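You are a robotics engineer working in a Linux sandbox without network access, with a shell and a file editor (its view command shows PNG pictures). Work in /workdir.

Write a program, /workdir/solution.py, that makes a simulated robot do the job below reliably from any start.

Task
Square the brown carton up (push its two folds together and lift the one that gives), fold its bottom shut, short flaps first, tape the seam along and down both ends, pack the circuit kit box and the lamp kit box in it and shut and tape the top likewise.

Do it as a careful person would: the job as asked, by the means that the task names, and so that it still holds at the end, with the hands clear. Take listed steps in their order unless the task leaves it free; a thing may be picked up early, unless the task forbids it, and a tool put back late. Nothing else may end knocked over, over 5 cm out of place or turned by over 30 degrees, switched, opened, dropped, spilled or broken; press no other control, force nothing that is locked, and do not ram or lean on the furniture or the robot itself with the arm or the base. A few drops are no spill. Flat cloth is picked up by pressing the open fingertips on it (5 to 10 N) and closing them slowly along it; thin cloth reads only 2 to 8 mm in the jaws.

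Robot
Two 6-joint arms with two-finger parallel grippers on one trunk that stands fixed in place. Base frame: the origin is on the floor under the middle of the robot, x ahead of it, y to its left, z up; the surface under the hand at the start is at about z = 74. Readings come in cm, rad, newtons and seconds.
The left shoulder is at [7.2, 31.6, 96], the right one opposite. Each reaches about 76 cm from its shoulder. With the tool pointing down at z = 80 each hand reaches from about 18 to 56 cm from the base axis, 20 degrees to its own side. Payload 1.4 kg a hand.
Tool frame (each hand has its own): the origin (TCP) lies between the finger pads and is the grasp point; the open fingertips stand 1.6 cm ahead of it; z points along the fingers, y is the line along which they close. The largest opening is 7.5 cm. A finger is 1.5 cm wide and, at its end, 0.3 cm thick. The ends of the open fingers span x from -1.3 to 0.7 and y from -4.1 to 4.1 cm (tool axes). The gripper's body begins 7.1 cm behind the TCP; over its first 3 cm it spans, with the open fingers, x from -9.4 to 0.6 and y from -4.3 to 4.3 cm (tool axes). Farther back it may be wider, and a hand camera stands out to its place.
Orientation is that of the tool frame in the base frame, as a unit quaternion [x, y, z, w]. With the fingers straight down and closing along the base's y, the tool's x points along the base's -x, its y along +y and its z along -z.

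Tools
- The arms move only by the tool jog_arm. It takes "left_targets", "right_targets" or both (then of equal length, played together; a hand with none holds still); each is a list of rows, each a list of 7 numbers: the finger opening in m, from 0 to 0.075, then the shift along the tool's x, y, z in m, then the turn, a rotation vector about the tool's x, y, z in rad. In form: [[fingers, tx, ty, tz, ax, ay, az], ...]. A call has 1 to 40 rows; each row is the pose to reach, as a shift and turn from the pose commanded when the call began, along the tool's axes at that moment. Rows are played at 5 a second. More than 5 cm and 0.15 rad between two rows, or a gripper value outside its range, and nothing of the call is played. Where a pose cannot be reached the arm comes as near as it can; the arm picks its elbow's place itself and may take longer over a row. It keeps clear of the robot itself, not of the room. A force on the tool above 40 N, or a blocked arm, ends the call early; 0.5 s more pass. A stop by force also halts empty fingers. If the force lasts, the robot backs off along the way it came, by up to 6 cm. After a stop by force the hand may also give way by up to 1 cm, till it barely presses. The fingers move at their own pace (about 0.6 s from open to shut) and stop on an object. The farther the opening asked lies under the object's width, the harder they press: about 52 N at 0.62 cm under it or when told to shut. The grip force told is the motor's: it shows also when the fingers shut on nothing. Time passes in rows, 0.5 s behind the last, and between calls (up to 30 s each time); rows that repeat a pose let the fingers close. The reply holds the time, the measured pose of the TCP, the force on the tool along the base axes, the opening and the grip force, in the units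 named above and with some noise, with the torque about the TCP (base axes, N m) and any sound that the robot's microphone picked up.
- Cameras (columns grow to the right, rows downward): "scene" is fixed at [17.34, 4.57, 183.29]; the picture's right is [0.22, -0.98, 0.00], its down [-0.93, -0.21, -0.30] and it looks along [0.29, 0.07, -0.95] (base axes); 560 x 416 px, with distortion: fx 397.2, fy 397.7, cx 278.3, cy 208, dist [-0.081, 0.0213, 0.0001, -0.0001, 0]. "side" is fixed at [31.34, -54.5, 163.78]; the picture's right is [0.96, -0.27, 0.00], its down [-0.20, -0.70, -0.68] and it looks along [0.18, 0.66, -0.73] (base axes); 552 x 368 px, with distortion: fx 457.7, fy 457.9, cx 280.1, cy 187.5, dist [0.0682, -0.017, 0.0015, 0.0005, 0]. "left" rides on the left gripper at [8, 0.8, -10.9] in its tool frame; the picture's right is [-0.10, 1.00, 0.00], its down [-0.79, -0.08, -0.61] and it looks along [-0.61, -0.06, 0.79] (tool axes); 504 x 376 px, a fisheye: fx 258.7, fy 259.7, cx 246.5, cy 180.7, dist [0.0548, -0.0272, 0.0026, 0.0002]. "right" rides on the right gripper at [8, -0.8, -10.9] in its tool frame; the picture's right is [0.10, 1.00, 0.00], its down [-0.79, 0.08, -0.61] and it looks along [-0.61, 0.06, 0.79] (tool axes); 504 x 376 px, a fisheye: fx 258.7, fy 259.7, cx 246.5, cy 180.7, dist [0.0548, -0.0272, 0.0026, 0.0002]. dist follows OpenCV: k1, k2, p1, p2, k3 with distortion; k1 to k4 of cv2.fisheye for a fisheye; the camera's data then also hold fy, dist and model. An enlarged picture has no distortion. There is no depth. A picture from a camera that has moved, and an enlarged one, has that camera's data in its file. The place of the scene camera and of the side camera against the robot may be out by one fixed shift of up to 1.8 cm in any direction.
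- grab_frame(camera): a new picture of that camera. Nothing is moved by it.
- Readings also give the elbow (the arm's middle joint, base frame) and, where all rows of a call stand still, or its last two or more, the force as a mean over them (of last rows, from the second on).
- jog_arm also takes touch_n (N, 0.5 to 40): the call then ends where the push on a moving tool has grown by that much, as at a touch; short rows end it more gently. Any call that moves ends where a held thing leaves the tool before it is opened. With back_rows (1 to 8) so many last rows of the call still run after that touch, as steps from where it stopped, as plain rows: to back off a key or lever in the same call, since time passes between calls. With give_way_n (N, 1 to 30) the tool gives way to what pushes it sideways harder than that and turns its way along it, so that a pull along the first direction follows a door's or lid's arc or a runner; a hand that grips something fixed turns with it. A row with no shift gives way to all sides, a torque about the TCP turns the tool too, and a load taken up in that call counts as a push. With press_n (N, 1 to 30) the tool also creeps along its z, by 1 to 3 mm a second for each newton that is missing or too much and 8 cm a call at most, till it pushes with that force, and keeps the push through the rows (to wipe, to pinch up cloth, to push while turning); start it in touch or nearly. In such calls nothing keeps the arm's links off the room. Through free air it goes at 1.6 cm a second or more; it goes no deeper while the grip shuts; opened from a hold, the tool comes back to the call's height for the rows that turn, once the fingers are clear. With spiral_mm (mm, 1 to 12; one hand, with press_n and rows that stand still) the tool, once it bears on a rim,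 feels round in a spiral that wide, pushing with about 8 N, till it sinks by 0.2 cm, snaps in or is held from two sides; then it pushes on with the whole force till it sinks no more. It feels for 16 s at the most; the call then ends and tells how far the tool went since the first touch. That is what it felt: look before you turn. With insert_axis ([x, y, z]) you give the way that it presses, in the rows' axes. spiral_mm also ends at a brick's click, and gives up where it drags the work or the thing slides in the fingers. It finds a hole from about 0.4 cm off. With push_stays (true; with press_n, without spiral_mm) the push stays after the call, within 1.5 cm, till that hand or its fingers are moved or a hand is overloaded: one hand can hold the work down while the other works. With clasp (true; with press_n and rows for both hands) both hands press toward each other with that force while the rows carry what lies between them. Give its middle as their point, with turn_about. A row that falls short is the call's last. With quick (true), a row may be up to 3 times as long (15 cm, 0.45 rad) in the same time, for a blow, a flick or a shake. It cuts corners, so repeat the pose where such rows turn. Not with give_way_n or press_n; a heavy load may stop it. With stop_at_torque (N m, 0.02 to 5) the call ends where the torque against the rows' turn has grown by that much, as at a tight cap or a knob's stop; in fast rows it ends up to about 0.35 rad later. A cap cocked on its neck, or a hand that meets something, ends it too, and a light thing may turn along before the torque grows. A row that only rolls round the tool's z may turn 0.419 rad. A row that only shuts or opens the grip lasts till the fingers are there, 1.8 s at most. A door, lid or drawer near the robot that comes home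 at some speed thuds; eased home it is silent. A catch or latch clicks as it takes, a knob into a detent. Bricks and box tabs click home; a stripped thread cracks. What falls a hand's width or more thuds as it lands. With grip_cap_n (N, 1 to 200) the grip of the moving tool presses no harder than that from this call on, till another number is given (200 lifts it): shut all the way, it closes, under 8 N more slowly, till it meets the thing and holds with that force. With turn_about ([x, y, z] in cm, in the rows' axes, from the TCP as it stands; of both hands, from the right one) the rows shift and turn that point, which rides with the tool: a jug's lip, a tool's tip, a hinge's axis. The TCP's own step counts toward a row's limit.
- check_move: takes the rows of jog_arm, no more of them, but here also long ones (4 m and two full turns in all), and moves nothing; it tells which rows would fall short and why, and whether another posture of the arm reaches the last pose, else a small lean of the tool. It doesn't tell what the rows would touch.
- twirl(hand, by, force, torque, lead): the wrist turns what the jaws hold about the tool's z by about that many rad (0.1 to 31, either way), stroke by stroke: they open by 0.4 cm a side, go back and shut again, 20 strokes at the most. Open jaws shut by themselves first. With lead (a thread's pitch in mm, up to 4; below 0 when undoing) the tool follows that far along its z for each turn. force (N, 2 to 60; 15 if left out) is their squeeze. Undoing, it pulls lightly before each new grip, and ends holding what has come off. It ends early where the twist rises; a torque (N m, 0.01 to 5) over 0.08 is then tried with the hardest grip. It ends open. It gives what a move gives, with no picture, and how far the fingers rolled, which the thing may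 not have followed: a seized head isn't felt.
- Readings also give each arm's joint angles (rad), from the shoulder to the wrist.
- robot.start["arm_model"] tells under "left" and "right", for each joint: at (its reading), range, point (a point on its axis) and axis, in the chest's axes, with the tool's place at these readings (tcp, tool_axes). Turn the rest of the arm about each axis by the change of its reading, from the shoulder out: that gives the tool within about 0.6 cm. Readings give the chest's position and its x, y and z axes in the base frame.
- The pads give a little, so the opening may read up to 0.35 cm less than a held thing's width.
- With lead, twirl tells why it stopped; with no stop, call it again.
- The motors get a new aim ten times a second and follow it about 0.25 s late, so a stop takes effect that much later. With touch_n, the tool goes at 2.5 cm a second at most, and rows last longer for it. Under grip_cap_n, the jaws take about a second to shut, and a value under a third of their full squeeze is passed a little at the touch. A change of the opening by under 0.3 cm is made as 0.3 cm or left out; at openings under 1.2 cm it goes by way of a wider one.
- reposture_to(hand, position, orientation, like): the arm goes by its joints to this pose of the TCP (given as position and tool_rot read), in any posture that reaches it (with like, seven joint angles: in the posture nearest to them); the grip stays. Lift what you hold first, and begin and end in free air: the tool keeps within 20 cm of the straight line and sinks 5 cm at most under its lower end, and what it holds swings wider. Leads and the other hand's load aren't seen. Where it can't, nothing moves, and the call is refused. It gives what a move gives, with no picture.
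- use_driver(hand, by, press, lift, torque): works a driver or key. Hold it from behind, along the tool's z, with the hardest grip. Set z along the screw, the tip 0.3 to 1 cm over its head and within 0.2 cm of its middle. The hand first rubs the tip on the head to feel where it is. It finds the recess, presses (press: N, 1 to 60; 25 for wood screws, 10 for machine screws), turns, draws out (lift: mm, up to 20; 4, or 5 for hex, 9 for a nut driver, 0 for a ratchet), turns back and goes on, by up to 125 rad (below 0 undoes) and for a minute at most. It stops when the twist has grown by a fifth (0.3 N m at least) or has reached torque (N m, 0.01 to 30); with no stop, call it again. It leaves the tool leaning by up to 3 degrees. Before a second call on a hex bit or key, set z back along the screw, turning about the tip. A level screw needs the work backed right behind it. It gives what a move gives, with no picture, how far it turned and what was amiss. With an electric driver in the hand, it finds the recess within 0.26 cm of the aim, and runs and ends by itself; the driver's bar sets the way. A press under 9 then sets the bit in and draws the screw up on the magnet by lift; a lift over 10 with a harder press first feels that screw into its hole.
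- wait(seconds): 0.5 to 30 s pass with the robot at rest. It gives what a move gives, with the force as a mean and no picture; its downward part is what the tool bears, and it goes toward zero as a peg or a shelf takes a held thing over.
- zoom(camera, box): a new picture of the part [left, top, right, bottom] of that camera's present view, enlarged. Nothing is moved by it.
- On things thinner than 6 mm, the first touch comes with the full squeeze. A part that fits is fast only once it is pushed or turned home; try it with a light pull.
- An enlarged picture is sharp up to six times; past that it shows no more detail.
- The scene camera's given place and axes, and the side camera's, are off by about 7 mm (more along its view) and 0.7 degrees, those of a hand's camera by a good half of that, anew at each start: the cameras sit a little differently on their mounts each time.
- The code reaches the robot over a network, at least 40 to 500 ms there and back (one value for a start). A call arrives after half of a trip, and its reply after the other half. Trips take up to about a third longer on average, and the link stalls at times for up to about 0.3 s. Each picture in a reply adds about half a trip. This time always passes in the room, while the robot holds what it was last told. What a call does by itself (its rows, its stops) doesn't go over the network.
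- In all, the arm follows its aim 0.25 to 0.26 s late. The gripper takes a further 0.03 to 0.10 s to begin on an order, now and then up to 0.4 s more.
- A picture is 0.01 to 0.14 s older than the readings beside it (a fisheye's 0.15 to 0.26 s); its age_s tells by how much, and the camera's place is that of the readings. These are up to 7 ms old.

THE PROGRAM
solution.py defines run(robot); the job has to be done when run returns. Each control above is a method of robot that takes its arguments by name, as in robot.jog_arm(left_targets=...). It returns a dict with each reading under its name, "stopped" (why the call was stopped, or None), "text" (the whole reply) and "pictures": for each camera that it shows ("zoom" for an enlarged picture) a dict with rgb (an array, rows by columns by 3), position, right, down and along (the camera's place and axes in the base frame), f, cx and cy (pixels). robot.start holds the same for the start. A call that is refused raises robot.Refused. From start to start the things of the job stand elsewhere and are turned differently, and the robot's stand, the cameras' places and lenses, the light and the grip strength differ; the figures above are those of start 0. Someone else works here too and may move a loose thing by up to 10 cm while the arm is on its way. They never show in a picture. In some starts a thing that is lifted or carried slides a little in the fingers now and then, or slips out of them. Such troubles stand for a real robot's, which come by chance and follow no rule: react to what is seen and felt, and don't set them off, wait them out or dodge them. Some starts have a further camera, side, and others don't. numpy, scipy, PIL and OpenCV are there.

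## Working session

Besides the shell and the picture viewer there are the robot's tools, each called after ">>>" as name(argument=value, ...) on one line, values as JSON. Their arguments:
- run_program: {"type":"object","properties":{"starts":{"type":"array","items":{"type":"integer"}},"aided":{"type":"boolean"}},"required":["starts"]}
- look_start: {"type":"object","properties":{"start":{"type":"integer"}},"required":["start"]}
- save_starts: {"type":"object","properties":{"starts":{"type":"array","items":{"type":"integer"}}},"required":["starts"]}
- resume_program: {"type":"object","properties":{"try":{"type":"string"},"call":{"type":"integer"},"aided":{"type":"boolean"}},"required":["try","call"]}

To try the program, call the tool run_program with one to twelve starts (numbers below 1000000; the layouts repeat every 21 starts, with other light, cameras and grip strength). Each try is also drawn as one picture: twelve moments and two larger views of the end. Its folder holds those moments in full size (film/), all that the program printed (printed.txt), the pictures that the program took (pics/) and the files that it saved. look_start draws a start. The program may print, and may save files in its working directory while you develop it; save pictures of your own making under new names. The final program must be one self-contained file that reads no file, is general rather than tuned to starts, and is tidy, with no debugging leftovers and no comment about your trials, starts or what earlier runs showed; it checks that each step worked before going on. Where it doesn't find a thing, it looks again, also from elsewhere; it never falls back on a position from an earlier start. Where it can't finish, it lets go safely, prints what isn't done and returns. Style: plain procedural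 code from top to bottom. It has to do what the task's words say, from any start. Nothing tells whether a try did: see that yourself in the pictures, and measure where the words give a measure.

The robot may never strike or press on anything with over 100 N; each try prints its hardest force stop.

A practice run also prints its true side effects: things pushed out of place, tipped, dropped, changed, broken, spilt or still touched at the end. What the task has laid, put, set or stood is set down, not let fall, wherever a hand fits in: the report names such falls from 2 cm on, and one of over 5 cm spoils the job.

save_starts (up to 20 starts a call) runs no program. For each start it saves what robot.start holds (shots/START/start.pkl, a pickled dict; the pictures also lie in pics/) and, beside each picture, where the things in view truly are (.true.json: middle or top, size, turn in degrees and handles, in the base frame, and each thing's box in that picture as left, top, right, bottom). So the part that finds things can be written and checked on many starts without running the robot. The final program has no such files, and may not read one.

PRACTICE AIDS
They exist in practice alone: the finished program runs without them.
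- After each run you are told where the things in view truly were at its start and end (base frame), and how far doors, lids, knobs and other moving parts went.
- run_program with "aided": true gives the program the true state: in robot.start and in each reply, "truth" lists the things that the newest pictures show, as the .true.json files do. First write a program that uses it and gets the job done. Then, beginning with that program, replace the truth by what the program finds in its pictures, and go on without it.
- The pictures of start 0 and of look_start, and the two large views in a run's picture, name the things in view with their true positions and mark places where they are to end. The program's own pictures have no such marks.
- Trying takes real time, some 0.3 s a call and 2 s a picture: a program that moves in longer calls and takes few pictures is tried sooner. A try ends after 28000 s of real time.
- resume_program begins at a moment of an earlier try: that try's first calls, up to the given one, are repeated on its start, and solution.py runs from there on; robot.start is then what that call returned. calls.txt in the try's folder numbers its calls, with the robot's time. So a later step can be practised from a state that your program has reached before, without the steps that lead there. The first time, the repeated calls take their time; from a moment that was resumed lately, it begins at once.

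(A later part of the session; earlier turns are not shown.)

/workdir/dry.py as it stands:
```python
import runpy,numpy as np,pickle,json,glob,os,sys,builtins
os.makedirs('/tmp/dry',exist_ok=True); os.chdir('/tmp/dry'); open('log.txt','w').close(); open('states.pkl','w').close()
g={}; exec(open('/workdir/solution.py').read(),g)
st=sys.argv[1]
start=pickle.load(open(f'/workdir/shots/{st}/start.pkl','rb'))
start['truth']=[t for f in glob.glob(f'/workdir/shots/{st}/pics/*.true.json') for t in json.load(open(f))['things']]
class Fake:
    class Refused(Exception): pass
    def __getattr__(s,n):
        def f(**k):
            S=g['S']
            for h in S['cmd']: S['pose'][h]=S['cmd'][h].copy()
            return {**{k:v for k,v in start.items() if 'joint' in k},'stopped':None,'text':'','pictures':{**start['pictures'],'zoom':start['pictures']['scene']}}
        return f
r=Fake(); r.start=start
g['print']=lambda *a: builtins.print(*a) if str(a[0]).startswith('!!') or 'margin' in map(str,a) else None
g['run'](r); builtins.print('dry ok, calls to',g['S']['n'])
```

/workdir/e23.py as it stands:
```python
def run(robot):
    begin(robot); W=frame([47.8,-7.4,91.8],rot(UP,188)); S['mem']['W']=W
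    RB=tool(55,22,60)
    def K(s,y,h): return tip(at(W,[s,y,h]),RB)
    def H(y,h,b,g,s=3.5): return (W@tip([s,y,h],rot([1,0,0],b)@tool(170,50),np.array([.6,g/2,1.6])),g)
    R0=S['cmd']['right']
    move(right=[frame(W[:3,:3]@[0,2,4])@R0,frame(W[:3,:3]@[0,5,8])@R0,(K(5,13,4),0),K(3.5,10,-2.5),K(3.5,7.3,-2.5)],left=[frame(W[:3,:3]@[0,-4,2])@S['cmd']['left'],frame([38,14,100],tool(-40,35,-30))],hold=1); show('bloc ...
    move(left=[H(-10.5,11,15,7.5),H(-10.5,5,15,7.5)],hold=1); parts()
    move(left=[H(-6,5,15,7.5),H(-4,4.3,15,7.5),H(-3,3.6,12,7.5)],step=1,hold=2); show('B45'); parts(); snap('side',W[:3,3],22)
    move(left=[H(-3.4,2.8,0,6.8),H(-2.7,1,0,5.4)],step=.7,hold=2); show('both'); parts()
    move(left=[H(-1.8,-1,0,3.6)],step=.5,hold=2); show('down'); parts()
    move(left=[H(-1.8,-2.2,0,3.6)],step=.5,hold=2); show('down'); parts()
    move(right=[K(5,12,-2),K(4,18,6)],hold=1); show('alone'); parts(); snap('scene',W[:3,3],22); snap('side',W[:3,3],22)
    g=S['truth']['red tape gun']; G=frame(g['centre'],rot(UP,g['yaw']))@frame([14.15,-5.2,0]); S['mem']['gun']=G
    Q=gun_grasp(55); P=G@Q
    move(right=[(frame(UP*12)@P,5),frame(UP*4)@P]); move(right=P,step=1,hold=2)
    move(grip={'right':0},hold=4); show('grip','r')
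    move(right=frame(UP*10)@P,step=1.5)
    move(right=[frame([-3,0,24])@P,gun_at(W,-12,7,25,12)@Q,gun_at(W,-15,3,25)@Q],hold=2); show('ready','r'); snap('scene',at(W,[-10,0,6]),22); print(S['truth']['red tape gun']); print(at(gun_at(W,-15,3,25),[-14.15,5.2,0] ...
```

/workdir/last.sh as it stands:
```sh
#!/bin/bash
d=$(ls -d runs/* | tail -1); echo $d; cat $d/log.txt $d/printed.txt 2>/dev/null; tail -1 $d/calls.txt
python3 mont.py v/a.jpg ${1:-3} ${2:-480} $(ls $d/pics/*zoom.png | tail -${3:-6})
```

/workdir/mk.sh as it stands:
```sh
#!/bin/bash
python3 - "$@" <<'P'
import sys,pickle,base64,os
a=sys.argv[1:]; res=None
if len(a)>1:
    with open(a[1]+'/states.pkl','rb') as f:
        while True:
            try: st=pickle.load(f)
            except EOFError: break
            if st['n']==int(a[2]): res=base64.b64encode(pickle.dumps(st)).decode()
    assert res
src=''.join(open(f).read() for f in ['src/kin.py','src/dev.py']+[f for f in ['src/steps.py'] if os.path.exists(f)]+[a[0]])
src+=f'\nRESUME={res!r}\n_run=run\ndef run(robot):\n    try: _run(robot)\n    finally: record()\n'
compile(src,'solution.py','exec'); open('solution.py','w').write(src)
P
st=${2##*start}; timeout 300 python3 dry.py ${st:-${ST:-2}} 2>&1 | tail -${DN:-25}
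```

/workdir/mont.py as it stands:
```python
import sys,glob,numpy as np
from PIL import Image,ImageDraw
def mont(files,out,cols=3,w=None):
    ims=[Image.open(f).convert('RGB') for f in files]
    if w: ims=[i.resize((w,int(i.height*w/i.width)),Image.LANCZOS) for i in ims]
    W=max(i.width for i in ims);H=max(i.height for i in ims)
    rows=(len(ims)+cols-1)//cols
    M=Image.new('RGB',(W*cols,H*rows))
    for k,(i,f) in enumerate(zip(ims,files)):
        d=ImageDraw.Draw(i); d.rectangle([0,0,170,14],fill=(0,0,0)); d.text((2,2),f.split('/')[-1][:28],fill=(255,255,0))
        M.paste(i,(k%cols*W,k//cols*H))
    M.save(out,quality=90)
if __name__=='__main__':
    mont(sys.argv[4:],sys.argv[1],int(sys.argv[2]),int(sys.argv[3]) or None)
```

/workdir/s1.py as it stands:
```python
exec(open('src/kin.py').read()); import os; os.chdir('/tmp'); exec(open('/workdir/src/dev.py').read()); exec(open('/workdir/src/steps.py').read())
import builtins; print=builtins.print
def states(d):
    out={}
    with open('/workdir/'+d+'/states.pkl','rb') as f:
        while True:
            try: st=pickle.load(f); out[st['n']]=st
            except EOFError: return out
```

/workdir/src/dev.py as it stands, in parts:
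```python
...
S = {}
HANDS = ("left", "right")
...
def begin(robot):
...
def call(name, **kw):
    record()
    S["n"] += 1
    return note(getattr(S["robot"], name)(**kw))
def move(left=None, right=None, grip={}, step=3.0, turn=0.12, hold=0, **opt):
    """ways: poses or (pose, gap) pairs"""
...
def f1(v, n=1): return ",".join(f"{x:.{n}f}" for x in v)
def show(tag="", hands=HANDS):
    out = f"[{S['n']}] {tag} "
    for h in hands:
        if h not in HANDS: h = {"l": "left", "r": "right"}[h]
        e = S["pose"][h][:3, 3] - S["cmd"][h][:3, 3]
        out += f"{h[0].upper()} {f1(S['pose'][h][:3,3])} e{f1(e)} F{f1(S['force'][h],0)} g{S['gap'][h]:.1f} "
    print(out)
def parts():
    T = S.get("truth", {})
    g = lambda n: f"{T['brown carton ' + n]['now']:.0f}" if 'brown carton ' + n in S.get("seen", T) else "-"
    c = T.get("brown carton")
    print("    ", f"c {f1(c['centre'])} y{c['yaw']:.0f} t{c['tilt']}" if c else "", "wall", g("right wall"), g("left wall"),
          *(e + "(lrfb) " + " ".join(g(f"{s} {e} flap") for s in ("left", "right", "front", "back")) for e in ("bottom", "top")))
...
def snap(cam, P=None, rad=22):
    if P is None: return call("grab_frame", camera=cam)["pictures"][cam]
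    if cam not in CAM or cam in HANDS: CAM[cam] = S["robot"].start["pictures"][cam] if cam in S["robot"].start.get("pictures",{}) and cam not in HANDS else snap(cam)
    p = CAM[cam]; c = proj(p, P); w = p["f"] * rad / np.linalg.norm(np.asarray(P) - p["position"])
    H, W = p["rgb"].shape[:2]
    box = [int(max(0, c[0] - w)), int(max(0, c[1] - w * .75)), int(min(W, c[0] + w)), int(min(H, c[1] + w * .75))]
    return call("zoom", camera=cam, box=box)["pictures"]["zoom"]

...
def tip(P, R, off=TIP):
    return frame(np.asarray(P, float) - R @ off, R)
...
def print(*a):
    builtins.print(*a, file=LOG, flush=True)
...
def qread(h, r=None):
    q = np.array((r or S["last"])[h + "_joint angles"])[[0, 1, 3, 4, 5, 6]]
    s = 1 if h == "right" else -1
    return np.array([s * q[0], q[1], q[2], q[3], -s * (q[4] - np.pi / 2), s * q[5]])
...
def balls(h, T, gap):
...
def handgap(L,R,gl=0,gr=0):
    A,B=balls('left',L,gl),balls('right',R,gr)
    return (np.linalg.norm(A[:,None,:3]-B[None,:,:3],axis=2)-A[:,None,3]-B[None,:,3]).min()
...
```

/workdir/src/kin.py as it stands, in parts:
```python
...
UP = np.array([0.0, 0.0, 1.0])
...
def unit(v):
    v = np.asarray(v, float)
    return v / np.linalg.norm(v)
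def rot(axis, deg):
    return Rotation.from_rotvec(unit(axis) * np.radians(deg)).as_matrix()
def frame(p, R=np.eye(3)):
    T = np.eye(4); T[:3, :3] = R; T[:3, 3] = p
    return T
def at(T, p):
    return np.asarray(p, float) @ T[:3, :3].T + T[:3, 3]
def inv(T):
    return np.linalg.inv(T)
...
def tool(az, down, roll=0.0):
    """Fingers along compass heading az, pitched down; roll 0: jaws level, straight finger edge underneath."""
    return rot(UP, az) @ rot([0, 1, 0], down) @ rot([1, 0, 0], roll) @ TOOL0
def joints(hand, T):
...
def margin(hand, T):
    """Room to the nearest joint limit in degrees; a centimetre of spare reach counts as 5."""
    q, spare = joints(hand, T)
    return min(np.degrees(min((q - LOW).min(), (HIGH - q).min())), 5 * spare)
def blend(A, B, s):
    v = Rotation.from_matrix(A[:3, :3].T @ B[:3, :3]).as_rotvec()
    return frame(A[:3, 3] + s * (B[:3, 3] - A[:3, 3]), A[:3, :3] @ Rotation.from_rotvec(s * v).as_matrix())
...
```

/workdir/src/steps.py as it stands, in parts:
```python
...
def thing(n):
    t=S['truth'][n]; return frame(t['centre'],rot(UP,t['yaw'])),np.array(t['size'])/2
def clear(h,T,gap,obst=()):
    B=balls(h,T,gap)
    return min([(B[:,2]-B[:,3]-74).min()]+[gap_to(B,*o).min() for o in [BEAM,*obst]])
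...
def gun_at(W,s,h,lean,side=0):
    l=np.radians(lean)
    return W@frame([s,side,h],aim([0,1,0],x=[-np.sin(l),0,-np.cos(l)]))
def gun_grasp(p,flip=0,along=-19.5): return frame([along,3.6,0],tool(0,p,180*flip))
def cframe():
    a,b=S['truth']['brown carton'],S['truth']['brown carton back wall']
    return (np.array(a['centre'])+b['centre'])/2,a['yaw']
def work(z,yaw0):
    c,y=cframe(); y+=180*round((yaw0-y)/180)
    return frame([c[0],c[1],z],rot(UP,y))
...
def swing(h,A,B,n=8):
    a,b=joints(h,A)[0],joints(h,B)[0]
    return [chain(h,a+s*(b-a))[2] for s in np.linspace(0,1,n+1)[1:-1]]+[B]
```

View /workdir/v/a.jpg

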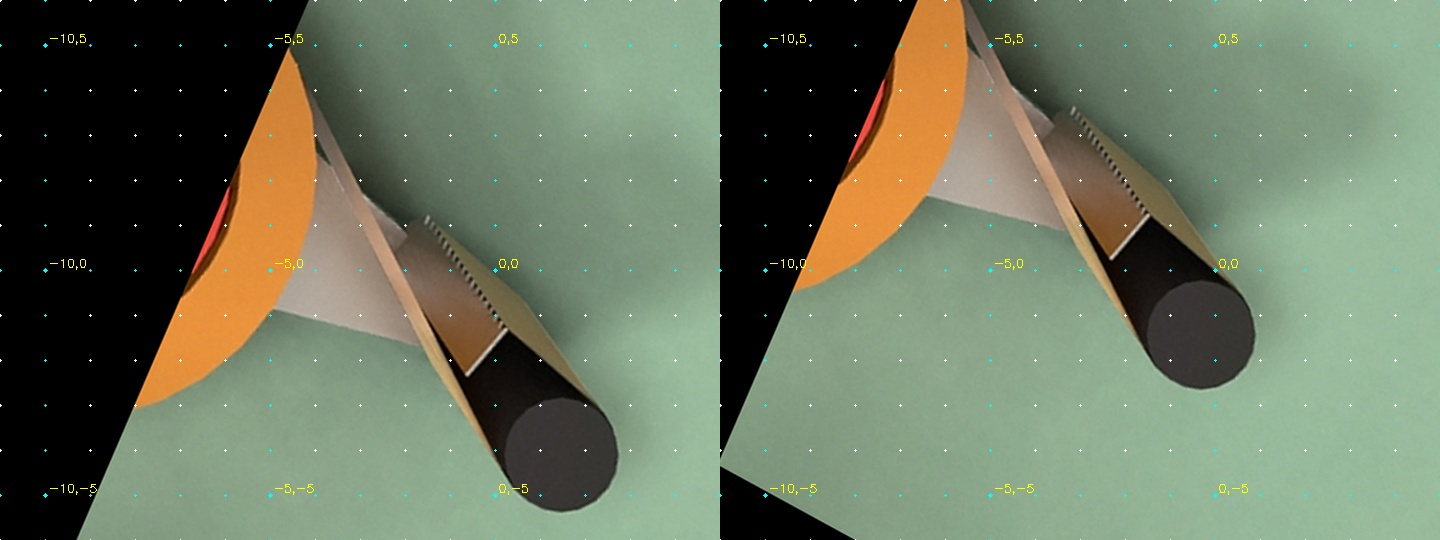

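```bash
cd /workdir && cat > t1.py <<'E'
exec(open('s1.py').read())
import itertools
path=[(-14,-5,19),(-12.5,-5,19),(-12.5,-3,24),(-12.5,-1,32),(-11,1.2,36),(0,1.2,42),(11,1.2,50),(12.5,-2,53),(12.5,-5.5,53),(12.5,-5.5,30)]
for z in (92.3,85.3):
  for ymin in (-4,-8,-14):
    best=[]
    for p,al,x,hd in itertools.product((45,55,65,75),(-18.5,-21,-24),(42,44,46,48,50),(175,182,189,196,203,210)):
        Q=gun_grasp(p,0,al); W=frame([x,ymin,z],rot(UP,hd))
        best.append((round(min(margin('right',gun_at(W,s,h,l)@Q) for s,h,l in path)),p,al,x,hd))
    best.sort(reverse=True); print(z,ymin,best[:6])
Q=gun_grasp(55); W=frame([47.8,-7.4,85.3],rot(UP,188))
for s,h,l in path: print(np.degrees(joints('right',gun_at(W,s,h,l)@Q)[0]).round())
E
python3 t1.py
```

```text
92.3 -4 [(9, 65, -24, 42, 189), (9, 55, -21, 42, 189), (7, 55, -18.5, 42, 189), (7, 45, -18.5, 42, 189), (6, 75, -18.5, 44, 189), (6, 65, -21, 42, 189)]
92.3 -8 [(10, 75, -18.5, 42, 189), (10, 65, -21, 42, 189), (10, 55, -18.5, 42, 189), (9, 75, -21, 42, 189), (9, 65, -18.5, 42, 189), (9, 55, -21, 42, 189)]
92.3 -14 [(17, 55, -21, 42, 182), (13, 65, -18.5, 42, 182), (13, 65, -21, 42, 182), (13, 55, -18.5, 42, 182), (11, 65, -18.5, 44, 182), (11, 55, -18.5, 44, 182)]
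85.3 -4 [(6, 75, -24, 42, 196), (5, 75, -21, 42, 196), (4, 75, -18.5, 42, 196), (3, 75, -18.5, 46, 189), (3, 65, -24, 42, 196), (3, 55, -24, 42, 196)]
85.3 -8 [(10, 55, -21, 42, 196), (8, 55, -18.5, 42, 196), (8, 45, -21, 42, 196), (6, 65, -18.5, 42, 196), (6, 65, -21, 42, 196), (5, 55, -24, 42, 196)]
85.3 -14 [(13, 65, -18.5, 42, 189), (11, 55, -18.5, 44, 189), (11, 55, -18.5, 42, 189), (11, 55, -21, 44, 189), (11, 45, -18.5, 42, 196), (11, 45, -21, 44, 189)]
[ 8. 71. 14. 75. 55. 91.]
[ 8. 59. 38. 63. 55. 91.]
[ 8. 48. 55. 52. 55. 91.]
[ 9. 36. 75. 36. 55. 91.]
[ 9. 28. 86. 30. 55. 91.]
[  9.  -1. 126.  12.  54.  91.]
[  9. -36. 156.   9.  54.  92.]
[ 10. -41. 168.  -2.  54.  92.]
[ 10. -30. 175. -20.  54.  92.]
[  9. -12. 144.  17.  54.  92.]
```

```bash
cd /workdir && python3 - <<'E'
s=open('e23.py').read()
s=s.replace("move(right=[frame([-3,0,24])@P,gun_at(W,-12,7,25,12)@Q,gun_at(W,-15,3,25)@Q],hold=2)","move(right=swing('right',S['cmd']['right'],gun_at(W,-15,4,40,8)@Q)+[gun_at(W,-15,0,34)@Q],hold=2)")
s=s.replace("gun_at(W,-15,3,25),[-14.15","gun_at(W,-15,0,34),[-14.15").replace("gun_at(W,-15,3,25),[-23.45","gun_at(W,-15,0,34),[-23.45")
open('e23.py','w').write(s)
E
./mk.sh e23.py runs/030_start2 116; cat > t1.py <<'E'
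exec(open('s1.py').read())
W=frame([47.8,-7.4,91.8],rot(UP,188));G=frame([54,-30.1,76.9],rot(UP,17))@frame([14.15,-5.2,0]);Q=gun_grasp(55)
for T in swing('right',frame(UP*10)@G@Q,gun_at(W,-15,4,40,8)@Q): print((T@inv(Q))[:3,3],at(T@inv(Q),[-10.7,6.2,0]),at(T@inv(Q),[-29.5,3.6,0]))
E
python3 t1.py
```

```text
dry ok, calls to 135
[ 70.8  -30.    88.42] [ 59.13 -26.1   89.64] [ 41.17 -32.21  89.04]
[ 71.94 -28.79  89.57] [ 60.83 -24.16  92.43] [ 42.33 -28.38  92.08]
[ 72.42 -27.19  90.44] [ 62.1 -22.3  95.2] [ 43.3  -24.82  95.92]
[ 72.19 -25.16  91.17] [ 62.94 -20.5   97.92] [ 44.16 -21.71 100.42]
[ 71.23 -22.68  91.9 ] [ 63.32 -18.74 100.55] [ 44.97 -19.18 105.38]
[ 69.49 -19.78  92.8 ] [ 63.25 -16.99 103.1 ] [ 45.8  -17.31 110.58]
[ 66.99 -16.59  94.06] [ 62.69 -15.25 105.58] [ 46.71 -16.09 115.77]
[ 63.77 -13.23  95.8 ] [ 61.66 -13.53 107.98] [ 47.72 -15.49 120.71]
```

>>> resume_program(try="runs/030_start2", call=116, aided=true)

```text
start 2: the program ran to its end; ended at 258 s after 19 calls; force stops 0; side effects: carton back bottom is still touched; tape gun is still touched; picture: runs/033_start2/film.png
truly, at the start (base frame, cm): brown carton middle [48.0, 4.7, 74.2], turned -104.0 degrees; circuit kit box middle [49.1, 32.3, 77.2], turned 18.0 degrees; brown carton inside top [43.6, 5.8, 81.8], turned -104.0 degrees; lamp kit box middle [45.8, 46.6, 77.2], turned -130.0 degrees; red tape gun middle [54.0, -29.7, 76.9], turned 16.0 degrees; brown carton right bottom flap middle [35.2, -11.1, 74.4], turned to -0.0 degrees (shut 90.0, open 0.0); brown carton right wall middle [43.4, -13.2, 74.4], turned to 2.0 degrees (shut 90.0, open 0.0); brown carton back bottom flap middle [35.7, -7.6, 75.1], turned to 0.0 degrees (shut 90.0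, open 0.0); brown carton back wall middle [44.3, -9.8, 75.1], turned to 178.0 degrees (shut 90.0, open 0.0); brown carton back top flap middle [52.9, -12.0, 75.1], turned to 0.0 degrees (shut 90.0, open 0.0); scrap tray middle [56.5, -63.0, 75.5], turned -90.0 degrees
truly, at the end (base frame, cm): brown carton middle [47.6, 0.3, 86.6], turned -176.0 degrees; circuit kit box middle [49.1, 32.3, 77.2], turned 18.0 degrees; brown carton inside top [48.2, -7.4, 91.1], turned -176.0 degrees; lamp kit box middle [45.8, 46.6, 77.2], turned -130.0 degrees; brown carton right bottom flap middle [40.8, -7.9, 91.4], turned to 88.5 degrees (shut 90.0, open 0.0); brown carton back bottom flap middle [48.5, -11.4, 93.0], turned to 70.3 degrees (shut 90.0, open 0.0); red tape gun middle [58.4, -5.6, 105.0], turned 8.0 degrees; brown carton front bottom flap middle [47.7, -1.5, 95.1], turned to 28.1 degrees (shut 90.0, open 0.0); brown carton right wall middle [37.0, -8.2, 86.6], turned to 89.7 degrees (shut 90.0, open 0.0); brown carton back wall middle [48.7, -15.0, 86.6], turned to 90.3 degrees (shut 90.0, open 0.0); brown carton left bottom flap middle [55.5, -6.8, 91.4], turned to 88.4 degrees (shut 90.0, open 0.0); brown carton right top flap middle [37.0, -8.2, 78.1], turned to 0.0 degrees (shut 90.0, open 0.0); brown carton left wall middle [59.3, -6.5, 86.6], turned to 89.7 degrees (shut 90.0, open 0.0); brown carton front top flap middle [47.6, 0.2, 77.8], turned to 1.1 degrees (shut 90.0, open 0.0); carton leaflet middle [76.5, 13.9, 87.3], turned -89.0 degrees
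truly, parts that move: brown carton right bottom flap turns from 90 (shut) to 0 (open) degrees: -0 at the start, -0 to 90 on the way, 88.5 at the end; brown carton right wall turns from 90 (shut) to 0 (open) degrees: 2 at the start, 2 to 89.8 on the way, 89.7 at the end; brown carton back bottom flap turns from 90 (shut) to 0 (open) degrees: 0 at the start, 0 to 90.3 on the way, 70.3 at the end; brown carton back wall turns from 90 (shut) to 0 (open) degrees: 178 at the start, 90.2 to 178 on the way, 90.3 at the end; brown carton back top flap turns from 90 (shut) to 0 (open) degrees: 0 at the start, -0.5 to 3.4 on the way, 3.2 at the end; brown carton front bottom flap turns from 90 (shut) to 0 (open) degrees: -1.4 at the start, -1.4 to 59.4 on the way, 28.1 at the end; brown carton left bottom flap turns from 90 (shut) to 0 (open) degrees: 90 at the start, 85.5 to 90 on the way, 88.4 at the end; brown carton front top flap turns from 90 (shut) to 0 (open) degrees: 4.2 at the start, 1.1 to 4.2 on the way, 1.1 at the end
```

```bash
cd /workdir && ./last.sh 3 480 5
```

```text
runs/033_start2
[117] block L 38.1,14.3,100.1 e0.1,0.3,0.1 F1,1,-2 g0.0 R 44.2,-16.2,89.3 e-0.0,-0.0,-0.5 F2,-0,2 g0.0 
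     c 46.9,1.0,86.6 y-174 t90 wall 89 89 bottom(lrfb) 86 87 -1 45 top(lrfb) 0 0 2 -0
     c 46.9,1.0,86.6 y-174 t90 wall 89 89 bottom(lrfb) 86 87 -1 45 top(lrfb) 0 0 2 -0
[119] B45 L 43.5,-6.7,98.2 e0.3,1.6,0.5 F-5,10,0 g7.5 R 44.7,-16.6,89.2 e0.5,-0.4,-0.6 F0,-3,2 g0.0 
     c 47.6,0.3,87.0 y-176 t91 wall 90 90 bottom(lrfb) 86 87 39 44 top(lrfb) 0 0 1 2
[121] both L 43.7,-7.1,95.6 e0.4,0.8,1.2 F-1,1,8 g5.4 R 44.8,-16.6,89.2 e0.5,-0.4,-0.6 F-0,-4,0 g0.0 
     c 47.6,0.3,86.6 y-176 t90 wall 90 90 bottom(lrfb) 88 88 59 49 top(lrfb) 0 0 2 3
[122] down L 44.2,-8.0,93.8 e0.7,-0.1,1.4 F-1,-0,5 g3.6 R 44.6,-16.4,89.2 e0.3,-0.2,-0.5 F-0,-1,1 g0.0 
     c 47.6,0.6,86.6 y-176 t90 wall 90 90 bottom(lrfb) 88 88 34 62 top(lrfb) 0 0 2 1
[123] down L 44.3,-8.3,92.9 e0.8,-0.4,1.7 F-0,-1,10 g3.6 R 44.6,-16.4,89.2 e0.3,-0.2,-0.6 F1,-2,1 g0.0 
     c 47.6,0.5,86.6 y-176 t90 wall 90 90 bottom(lrfb) 88 88 34 70 top(lrfb) 0 0 1 2
[124] alone L 44.4,-8.4,92.9 e0.9,-0.5,1.7 F-4,6,6 g3.6 R 45.6,-27.1,97.7 e0.4,-0.2,-0.6 F-1,2,-2 g0.0 
     c 47.6,0.4,86.6 y-176 t90 wall 90 90 bottom(lrfb) 88 88 34 70 top(lrfb) 0 0 1 3
[129] grip R 49.5,-33.3,76.9 e0.2,-0.1,0.0 F-1,-0,2 g2.2 
[131] ready R 54.6,-6.4,108.3 e-0.2,-0.0,-1.6 F-1,-1,-2 g2.2 
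{'name': 'red tape gun', 'centre': [58.4, -5.6, 105.0], 'size': [30.7, 12.5, 5.8], 'yaw': 8.0, 'tilt': 91, 'foot_top_z': [88.6, 121.5], 'handles': [[52.2, -6.5, 112.2]]}
[ 59.09  -5.81 106.44] [ 52.62  -6.72 113.25]
135 257.6 s grab_frame
```

View /workdir/v/a.jpg

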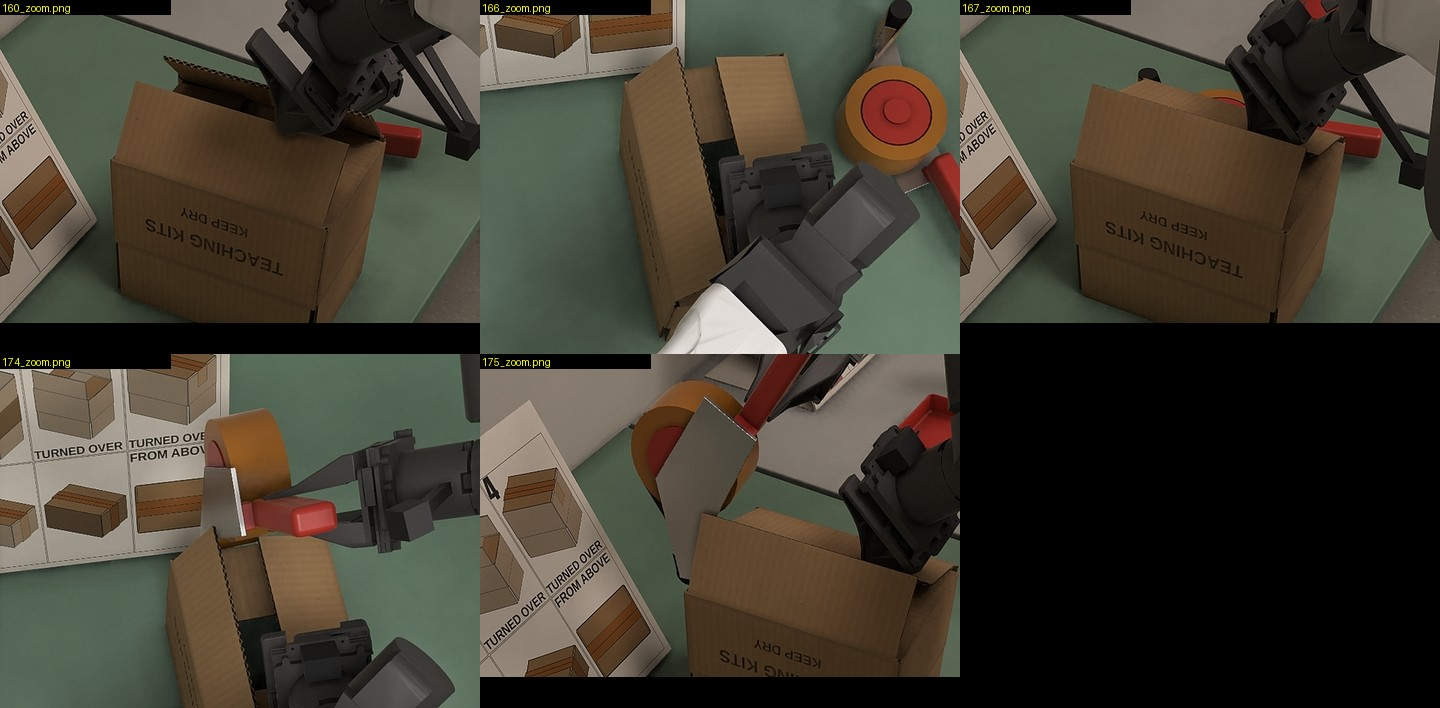

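```bash
cd /workdir && cat >> src/steps.py <<'E'
def fold_long(W,W2):
    def A(W,s,h,b,g,x0): return (W@tip([s,7.45-x0,h],rot([1,0,0],b)@tool(180,60),np.array([.6,g/2+.15,1.6])),g)
    def B(s,y,h,p=55): return W@tip([s,y,h],tool(8,p),np.array([.6,0,1.6]))
    move(left=[B(-9,-2,6),B(-6,-2,4)],right=[A(W,13,5,30,7.5,1.3),A(W,7,4,30,7.5,1.3)],grip={'right':7.5},hold=1)
    move(left=B(-6,-2,-1.6),right=A(W,6,-.8,30,7.5,1.3),step=1,hold=2); show('down'); parts()
    move(right=[A(W,6,h,b,g,x) for h,b,g,x in ((-.8,38,5.5,.8),(-.8,46,3.5,.5),(-.5,48,2.0,.4),(-.2,48,1.3,.4),(0,48,0,.3))],turn=.04,hold=3); show('b'); parts()
    G=inv(W)@S['cmd']['right']
    move(left=[B(-9,-2,4),B(-16,-2,8),frame([42,22,W[2,3]+8],tool(-60,35))])
    move(right=[blend(W,W2,s)@G for s in np.linspace(0,1,6)],hold=2); show('yawed','r'); snap('scene',W2[:3,3],26); parts()
    W=W2
    def K(s,y,h): return tip(at(W,[s,y,h]),tool(-75,10,-90))
    move(left=[K(5,-14,0),K(5,-9,-2.5)]); move(left=K(5,-7.2,-2.5),step=1,hold=1)
    def O(a,r,b,g,dz=0,s=6):
        a=np.radians(a)
        return (W@tip([s,7.6-r*np.sin(a)+.2*np.cos(a),.2+r*np.cos(a)+.2*np.sin(a)+dz],rot([1,0,0],b)@tool(180,60),np.array([.6,-g/2,1.6])),g)
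    move(right=[O(50,.5,48,1.2),O(52,1.5,48,2.2),O(56,4.3,48,2.4)],step=.7,hold=1); show('up'); parts()
    move(right=[O(66,4.3,30,3.8),O(76,4.3,10,5)],step=1,turn=.06,hold=1); show('unrolled'); parts()
    move(right=[O(90,4.5,0,5),O(90,4.5,-8,5,-.8)],step=.5,turn=.06,hold=2); show('A down','r'); parts()
    R0=S['cmd']['right']
    def K(s,y,h): return tip(at(W,[s,y,h]),tool(55,22,60))
    move(right=[frame(W[:3,:3]@[0,2,4])@R0,frame(W[:3,:3]@[0,5,8])@R0,(K(5,13,4),0),K(3.5,10,-2.5),K(3.5,7.3,-2.5)],left=[frame(W[:3,:3]@[0,-4,2])@S['cmd']['left'],frame([38,14,W[2,3]+8],tool(-40,35,-30))],hold=1); show('block'); parts()
    move(left=[H(W,-10.5,11,15,7.5),H(W,-10.5,5,15,7.5)],hold=1)
    move(left=[H(W,-6,5,15,7.5),H(W,-4,4.3,15,7.5),H(W,-3,3.4,12,7.5)],step=1,hold=2); show('B45'); parts()
    move(left=[H(W,-3.5,2,0,7.5),H(W,-3.7,-1,0,7.5)],step=.7,hold=2); show('both'); parts()
    move(left=[H(W,-2.7,-2,0,5.4)],step=.5,hold=2); show('down'); parts()
    move(left=[H(W,-2.4,-3,0,4.8)],step=.5,hold=2); show('down'); parts()
    move(right=[K(5,12,-2),K(4,18,6)],hold=1); show('alone'); parts(); snap('scene',W[:3,3],22); snap('side',W[:3,3],22)
def H(W,y,h,b,g,s=3.5): return (W@tip([s,y,h],rot([1,0,0],b)@tool(170,50),np.array([.6,g/2,1.6])),g)
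Q=gun_grasp(55)
def take_gun():
    g=S['truth']['red tape gun']; G=frame(g['centre'],rot(UP,g['yaw']))@frame([14.15,-5.2,0]); S['mem']['gun']=G
    P=G@Q
    move(right=[(frame(UP*12)@P,5),frame(UP*4)@P]); move(right=P,step=1,hold=2)
    move(grip={'right':0},hold=4); show('grip','r')
    move(right=frame(UP*10)@P,step=1.5)
def gun_true(W):
    g=S['truth']['red tape gun']; c,h=(at(inv(W),p) for p in (g['centre'],g['handles'][0]))
    d=h-c; l=np.degrees(np.arctan2(d[0],d[2]))-9.8; G=gun_at(np.eye(4),0,0,l)
    r=c-at(G,[-14.15,5.2,0]); r[1]=c[1]-d[1]*14.15/9.3
    m=inv(W)@S['pose']['right']@inv(Q)
    return f'roller true {f1(r)} l{l:.0f} read {f1(m[:3,3])} l{np.degrees(np.arctan2(-m[0,0],-m[2,0])):.0f}'
E
cat > e24.py <<'E'
def run(robot):
    begin(robot); snap('scene'); S['truth']['brown carton'].update(centre=[33.4,-.6,86.6],yaw=-93); S['truth']['brown carton back wall'].update(centre=[48.7,-1.9,86.6])
    W2=frame([44,-9,91.8],rot(UP,189))
    fold_long(work(91.8,270),W2)
    take_gun()
    W=work(92.3,189); print(W[:3,3],cframe()); S['mem']['W']=W
    move(right=swing('right',S['cmd']['right'],gun_at(W,-15,4,40,8)@Q)+[gun_at(W,-15,0,34)@Q,gun_at(W,-14.5,-2,23)@Q],hold=2); show('ready','r'); snap('scene',at(W,[-10,0,6]),22); print(gun_true(W)); snap('side',at(W,[-12,0,0]),12)
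E
./mk.sh e24.py runs/023_start2 100
```

```text
!! [115] hands 3.1
!! [116] hands 3.2
!! [117] hands 3.7
!! [125] right margin -114.9 clear 11.7 [ 26.  69.  14. 148.  46. -15.]
!! [125] hands -6.0
dry ok, calls to 128
```

```bash
cd /workdir && sed -i 's/tool(55,22,60))/tool(62,15,60))/' src/steps.py && sed -i "s/W=work(92.3,189); print/W=work(92.3,189); W=W if abs(W[1,3]+9)<4 else frame(UP*.5)@W2; print/" e24.py && ./mk.sh e24.py runs/023_start2 100
```

```text
!! [115] hands 3.2
!! [116] hands 3.3
!! [117] hands 3.8
!! [125] right margin 2.2 clear 12.7 [ 7. 52. 29. 78. 56. 87.]
dry ok, calls to 128
```

```bash
cd /workdir && cat > t1.py <<'E'
exec(open('s1.py').read())
W=frame([44,-9,91.8],rot(UP,189))
def worst(L,R,gl,gr):
    A,B=balls('left',L,gl),balls('right',R,gr)
    D=np.linalg.norm(A[:,None,:3]-B[None,:,:3],axis=2)-A[:,None,3]-B[None,:,3]
    i,j=np.unravel_index(D.argmin(),D.shape); return D.min().round(1),i,j,at(inv(W),A[i,:3]),at(inv(W),B[j,:3])
R=tip(at(W,[3.5,7.3,-2.5]),tool(62,15,60))
for a in ((-3,3.4,12,7.5),(-3.5,2,0,7.5),(-3.7,-1,0,7.5)): print(worst(H(W,*a)[0],R,7.5,0))
E
python3 t1.py
```

```text
(np.float64(7.4), np.int64(0), np.int64(11), array([4.54, 4.25, 6.  ]), array([ 4.6 ,  8.85, -1.48]))
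(np.float64(5.1), np.int64(0), np.int64(11), array([4.54, 4.14, 3.04]), array([ 4.6 ,  8.85, -1.48]))
(np.float64(3.2), np.int64(0), np.int64(10), array([4.54, 3.94, 0.04]), array([ 3.9 ,  7.67, -2.18]))
```

```bash
cd /workdir && sed -i 's/tool(62,15,60))/tool(58,22,60))/; s/K(3.5,10,-2.5),K(3.5,7.3,-2.5)/K(3.5,10,-3.5),K(3.5,7.3,-3.5)/' src/steps.py && sed -i 's/gun_at(W,-14.5,-2,23)/gun_at(W,-14.5,-2,25)/' e24.py && ./mk.sh e24.py runs/023_start2 100
```

```text
!! [115] hands 3.7
!! [116] hands 3.7
!! [125] right margin 7.8 clear 12.7 [ 7. 45. 42. 70. 56. 87.]
dry ok, calls to 128
```

>>> resume_program(try="runs/023_start2", call=100, aided=true)

```text
start 2: the program ran to its end; ended at 257 s after 28 calls; force stops 0; side effects: carton back bottom is still touched; tape gun is still touched; carton front bottom is still touched; picture: runs/034_start2/film.png
truly, at the start (base frame, cm): brown carton middle [48.0, 4.7, 74.2], turned -104.0 degrees; circuit kit box middle [49.1, 32.3, 77.2], turned 18.0 degrees; brown carton inside top [43.6, 5.8, 81.8], turned -104.0 degrees; lamp kit box middle [45.8, 46.6, 77.2], turned -130.0 degrees; red tape gun middle [54.0, -29.7, 76.9], turned 16.0 degrees; brown carton right bottom flap middle [35.2, -11.1, 74.4], turned to -0.0 degrees (shut 90.0, open 0.0); brown carton right wall middle [43.4, -13.2, 74.4], turned to 2.0 degrees (shut 90.0, open 0.0); brown carton back bottom flap middle [35.7, -7.6, 75.1], turned to 0.0 degrees (shut 90.0, open 0.0); brown carton back wall middle [44.3, -9.8, 75.1], turned to 178.0 degrees (shut 90.0, open 0.0); brown carton back top flap middle [52.9, -12.0, 75.1], turned to 0.0 degrees (shut 90.0, open 0.0); scrap tray middle [56.5, -63.0, 75.5], turned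 -90.0 degrees
truly, at the end (base frame, cm): brown carton middle [45.5, -0.9, 86.6], turned -177.0 degrees; circuit kit box middle [49.1, 32.3, 77.2], turned 18.0 degrees; brown carton inside top [45.9, -8.6, 91.1], turned -177.0 degrees; lamp kit box middle [45.8, 46.6, 77.2], turned -130.0 degrees; brown carton right bottom flap middle [38.5, -9.0, 91.4], turned to 88.3 degrees (shut 90.0, open 0.0); brown carton back bottom flap middle [46.1, -12.9, 93.6], turned to 60.8 degrees (shut 90.0, open 0.0); red tape gun middle [58.8, -7.6, 104.1], turned 2.0 degrees; brown carton right wall middle [34.7, -9.2, 86.6], turned to 89.7 degrees (shut 90.0, open 0.0); brown carton front bottom flap middle [45.7, -4.5, 93.0], turned to 69.8 degrees (shut 90.0, open 0.0); brown carton back wall middle [46.3, -16.3, 86.6], turned to 90.3 degrees (shut 90.0, open 0.0); brown carton left bottom flap middle [53.2, -8.2, 91.4], turned to 88.5 degrees (shut 90.0, open 0.0); brown carton right top flap middle [34.7, -9.2, 78.1], turned to 0.0 degrees (shut 90.0, open 0.0); brown carton back top flap middle [46.3, -16.2, 77.8], turned to 0.3 degrees (shut 90.0, open 0.0); brown carton left wall middle [57.0, -8.0, 86.6], turned to 89.7 degrees (shut 90.0, open 0.0); brown carton front top flap middle [45.5, -1.1, 77.8], turned to 2.8 degrees (shut 90.0, open 0.0); brown carton left top flap middle [57.0, -8.0, 78.2], turned to 0.0 degrees (shut 90.0, open 0.0)
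truly, parts that move: brown carton right bottom flap turns from 90 (shut) to 0 (open) degrees: -0 at the start, -0 to 93.3 on the way, 88.3 at the end; brown carton right wall turns from 90 (shut) to 0 (open) degrees: 2 at the start, 2 to 90.7 on the way, 89.7 at the end; brown carton back bottom flap turns from 90 (shut) to 0 (open) degrees: 0 at the start, -1.4 to 90.1 on the way, 60.8 at the end; brown carton back wall turns from 90 (shut) to 0 (open) degrees: 178 at the start, 89.3 to 178 on the way, 90.3 at the end; brown carton back top flap turns from 90 (shut) to 0 (open) degrees: 0 at the start, -0.4 to 2.9 on the way, 0.3 at the end; brown carton left bottom flap turns from 90 (shut) to 0 (open) degrees: 62.9 at the start, 62.9 to 91 on the way, 88.5 at the end; brown carton left wall turns from 90 (shut) to 0 (open) degrees: 88.1 at the start, 87.4 to 90.7 on the way, 89.7 at the end; brown carton front bottom flap turns from 90 (shut) to 0 (open) degrees: -1.1 at the start, -3.7 to 82.9 on the way, 69.8 at the end
```

```bash
cd /workdir && ./last.sh 3 480 5
```

```text
runs/034_start2
[103] down L 39.1,5.5,92.2 e-0.3,0.2,0.4 F-1,2,3 g0.0 R 49.5,-8.0,94.1 e0.1,0.0,-0.3 F-0,-1,3 g7.5 
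     c 33.5,-0.4,86.6 y-93 t90 wall 88 88 bottom(lrfb) 91 93 -1 -1 top(lrfb) 0 0 -0 2
[104] b L 39.5,5.3,92.3 e0.1,0.0,0.4 F-2,1,2 g0.0 R 47.1,-7.6,92.8 e0.3,0.2,-0.3 F1,-0,1 g0.3 
     c 33.5,-0.7,86.6 y-95 t90 wall 91 91 bottom(lrfb) 90 86 -2 48 top(lrfb) 0 0 2 0
[106] yawed R 39.5,-16.2,93.8 e0.8,-0.3,0.7 F3,-0,6 g0.3 
     c 43.8,-2.0,87.2 y-173 t90 wall 91 91 bottom(lrfb) 87 86 -2 48 top(lrfb) 0 0 1 1
[110] up L 37.0,-1.0,89.9 e-0.2,0.2,0.3 F-3,6,2 g0.0 R 38.2,-13.5,95.4 e0.1,-1.5,0.6 F-1,-12,0 g2.5 
     c 43.5,-2.2,86.6 y-172 t87 wall 87 87 bottom(lrfb) 84 92 -4 45 top(lrfb) 0 0 -1 1
[111] unrolled L 37.1,-1.1,89.9 e-0.2,0.2,0.3 F-2,4,2 g0.0 R 38.1,-13.2,94.7 e0.2,-2.6,0.2 F-1,-0,10 g4.9 
     c 43.5,-2.0,86.6 y-172 t90 wall 87 87 bottom(lrfb) 84 91 -1 47 top(lrfb) 0 0 3 1
[112] A down R 38.1,-12.8,93.2 e0.1,-2.0,-0.3 F-3,-3,14 g4.8 
     c 43.5,-2.0,86.6 y-172 t90 wall 87 87 bottom(lrfb) 90 90 -1 90 top(lrfb) 0 0 3 1
[113] block L 38.1,14.3,99.9 e0.1,0.3,0.1 F0,-0,-3 g0.0 R 40.6,-17.9,88.2 e-0.1,0.0,-0.5 F3,-1,-1 g0.0 
     c 44.4,-0.3,86.6 y-173 t90 wall 88 88 bottom(lrfb) 84 88 -1 44 top(lrfb) 0 0 2 -0
[115] B45 L 39.6,-8.4,98.0 e0.2,1.5,0.5 F-5,10,1 g7.5 R 41.2,-18.4,88.1 e0.6,-0.5,-0.6 F2,-2,-2 g0.0 
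     c 45.2,-1.4,86.9 y-176 t91 wall 90 90 bottom(lrfb) 86 86 41 40 top(lrfb) 0 0 1 2
!! [115] hands 3.7
[116] both L 40.2,-8.9,93.8 e0.9,0.8,1.4 F0,0,9 g7.5 R 41.2,-18.4,88.1 e0.6,-0.5,-0.6 F2,-3,-1 g0.0 
     c 45.4,-1.4,86.6 y-176 t90 wall 90 90 bottom(lrfb) 89 88 73 57 top(lrfb) 0 0 1 3
!! [116] hands 3.7
[117] down L 40.6,-9.8,93.2 e1.1,-0.2,1.8 F-1,1,8 g5.4 R 41.1,-18.2,88.2 e0.5,-0.3,-0.6 F2,-2,-1 g0.0 
     c 45.4,-1.2,86.6 y-176 t90 wall 90 90 bottom(lrfb) 89 89 83 61 top(lrfb) 0 0 3 1
[118] down L 40.8,-10.6,92.6 e1.3,-1.0,2.1 F-0,-1,9 g4.8 R 41.1,-18.2,88.2 e0.5,-0.3,-0.5 F1,-1,-1 g0.0 
     c 45.5,-0.9,86.6 y-177 t90 wall 90 90 bottom(lrfb) 88 88 70 61 top(lrfb) 0 0 3 0
[119] alone L 40.8,-10.6,92.5 e1.3,-1.0,2.1 F0,-0,9 g4.8 R 42.1,-28.7,97.7 e0.3,-0.1,-0.6 F-3,4,0 g0.0 
     c 45.5,-0.9,86.6 y-177 t90 wall 90 90 bottom(lrfb) 88 88 70 61 top(lrfb) 0 0 3 0
[124] grip R 49.5,-33.4,76.8 e0.1,-0.2,-0.1 F0,1,5 g2.2 
[45.9 -8.6 92.3] (array([45.9, -8.6, 86.6]), -177.0)
[126] ready R 55.5,-8.0,108.1 e0.1,0.1,-1.4 F-12,1,-8 g2.2 
roller true -13.7,-0.1,-3.3 l23 read -13.9,0.8,-3.6 l23
128 256.7 s zoom
```

View /workdir/v/a.jpg

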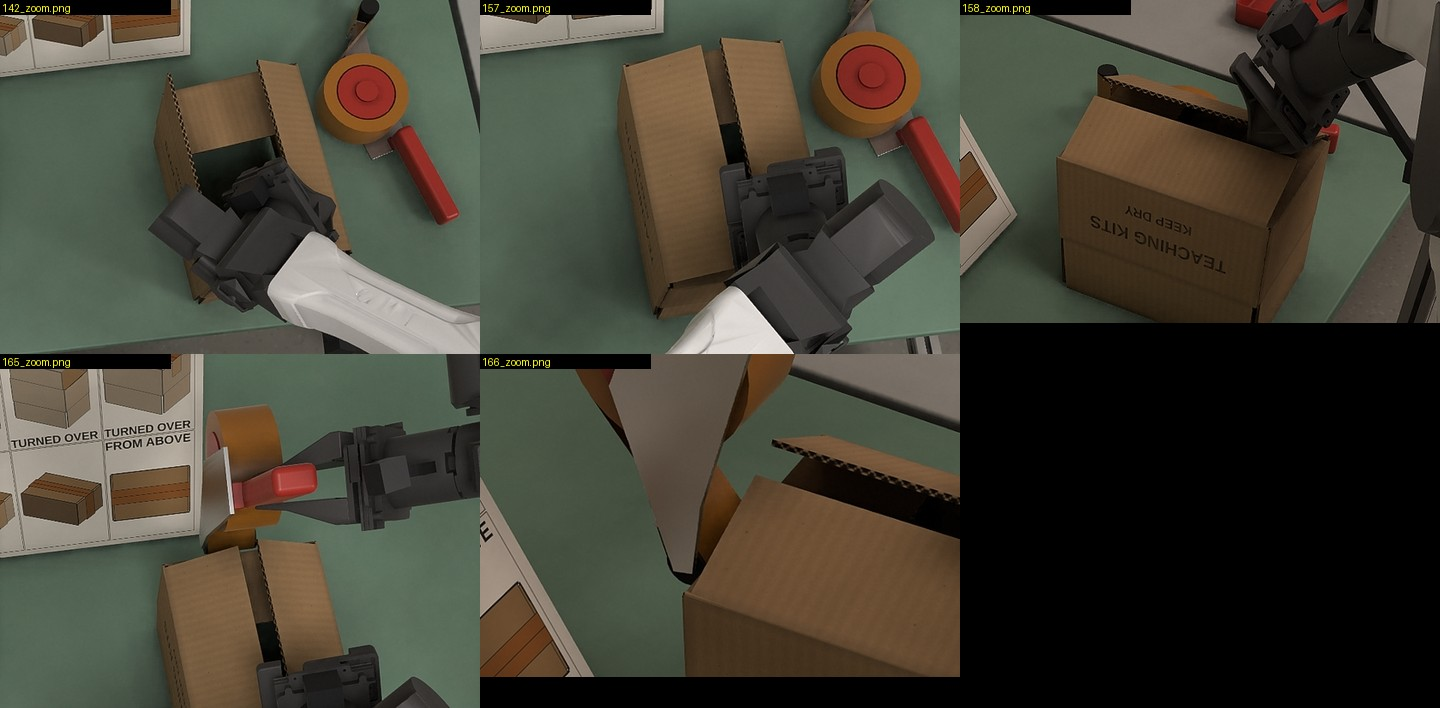

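```bash
cd /workdir
cat > e25.py <<'E'
def run(robot):
    begin(robot); rng=np.random.default_rng(1); data=[]
    obst=[thing(n) for n in ('circuit kit box','lamp kit box','red tape gun')]+[(frame([88,10,88]),np.array([20,40,16]))]
    home=dict(S['cmd'])
    for h in HANDS:
        s=1 if h=='left' else -1; n=0
        other='right' if h=='left' else 'left'
        while n<22:
            T=frame([rng.uniform(30,55),s*rng.uniform(-12,35),rng.uniform(86,108)],tool(rng.uniform(-70,70),rng.uniform(15,95),rng.uniform(-80,80)))
            eye=at(T,[8,0,-10.9]); look=T[:3,:3]@[-.61,0,.79]
            if unit(np.array([66,12,79])-eye)@look<np.cos(np.radians(28)) or margin(h,T)<10: continue
            way=swing(h,S['cmd'][h],T)
            if min(clear(h,P,7.5,obst) for P in way[1:])<4 or min((handgap(P,home[other],7.5,7.5) if h=='left' else handgap(home[other],P,7.5,7.5)) for P in way)<6: continue
            before=qread(h)
            r=move(**{h:way},step=4.5,turn=.14,hold=3); n+=1
            p=call('grab_frame',camera=h)['pictures'][h]
            data.append(dict(hand=h,q=qread(h,r),before=before,cmd=T,pose=S['pose'][h],pic=p,force=r[h+'_force']))
        move(**{h:swing(h,S['cmd'][h],home[h])},step=4.5,turn=.14,hold=1)
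    data.append(dict(hand='scene',pic=snap('scene')))
    pickle.dump((data,S['truth'],robot.start['arm_model']),open('calib.pkl','wb'))
E
./mk.sh e25.py
```

```text
Traceback (most recent call last):
  File "/workdir/dry.py", line 17, in <module>
    g['run'](r); builtins.print('dry ok, calls to',g['S']['n'])
    ~~~~~~~~^^^
  File "<string>", line 359, in run
  File "<string>", line 351, in run
KeyError: 'left_force'
```

```bash
cd /workdir && sed -i "s/if 'joint' in k}/if 'joint' in k or 'force' in k}/" dry.py && ./mk.sh e25.py
```

```text
dry ok, calls to 91
```

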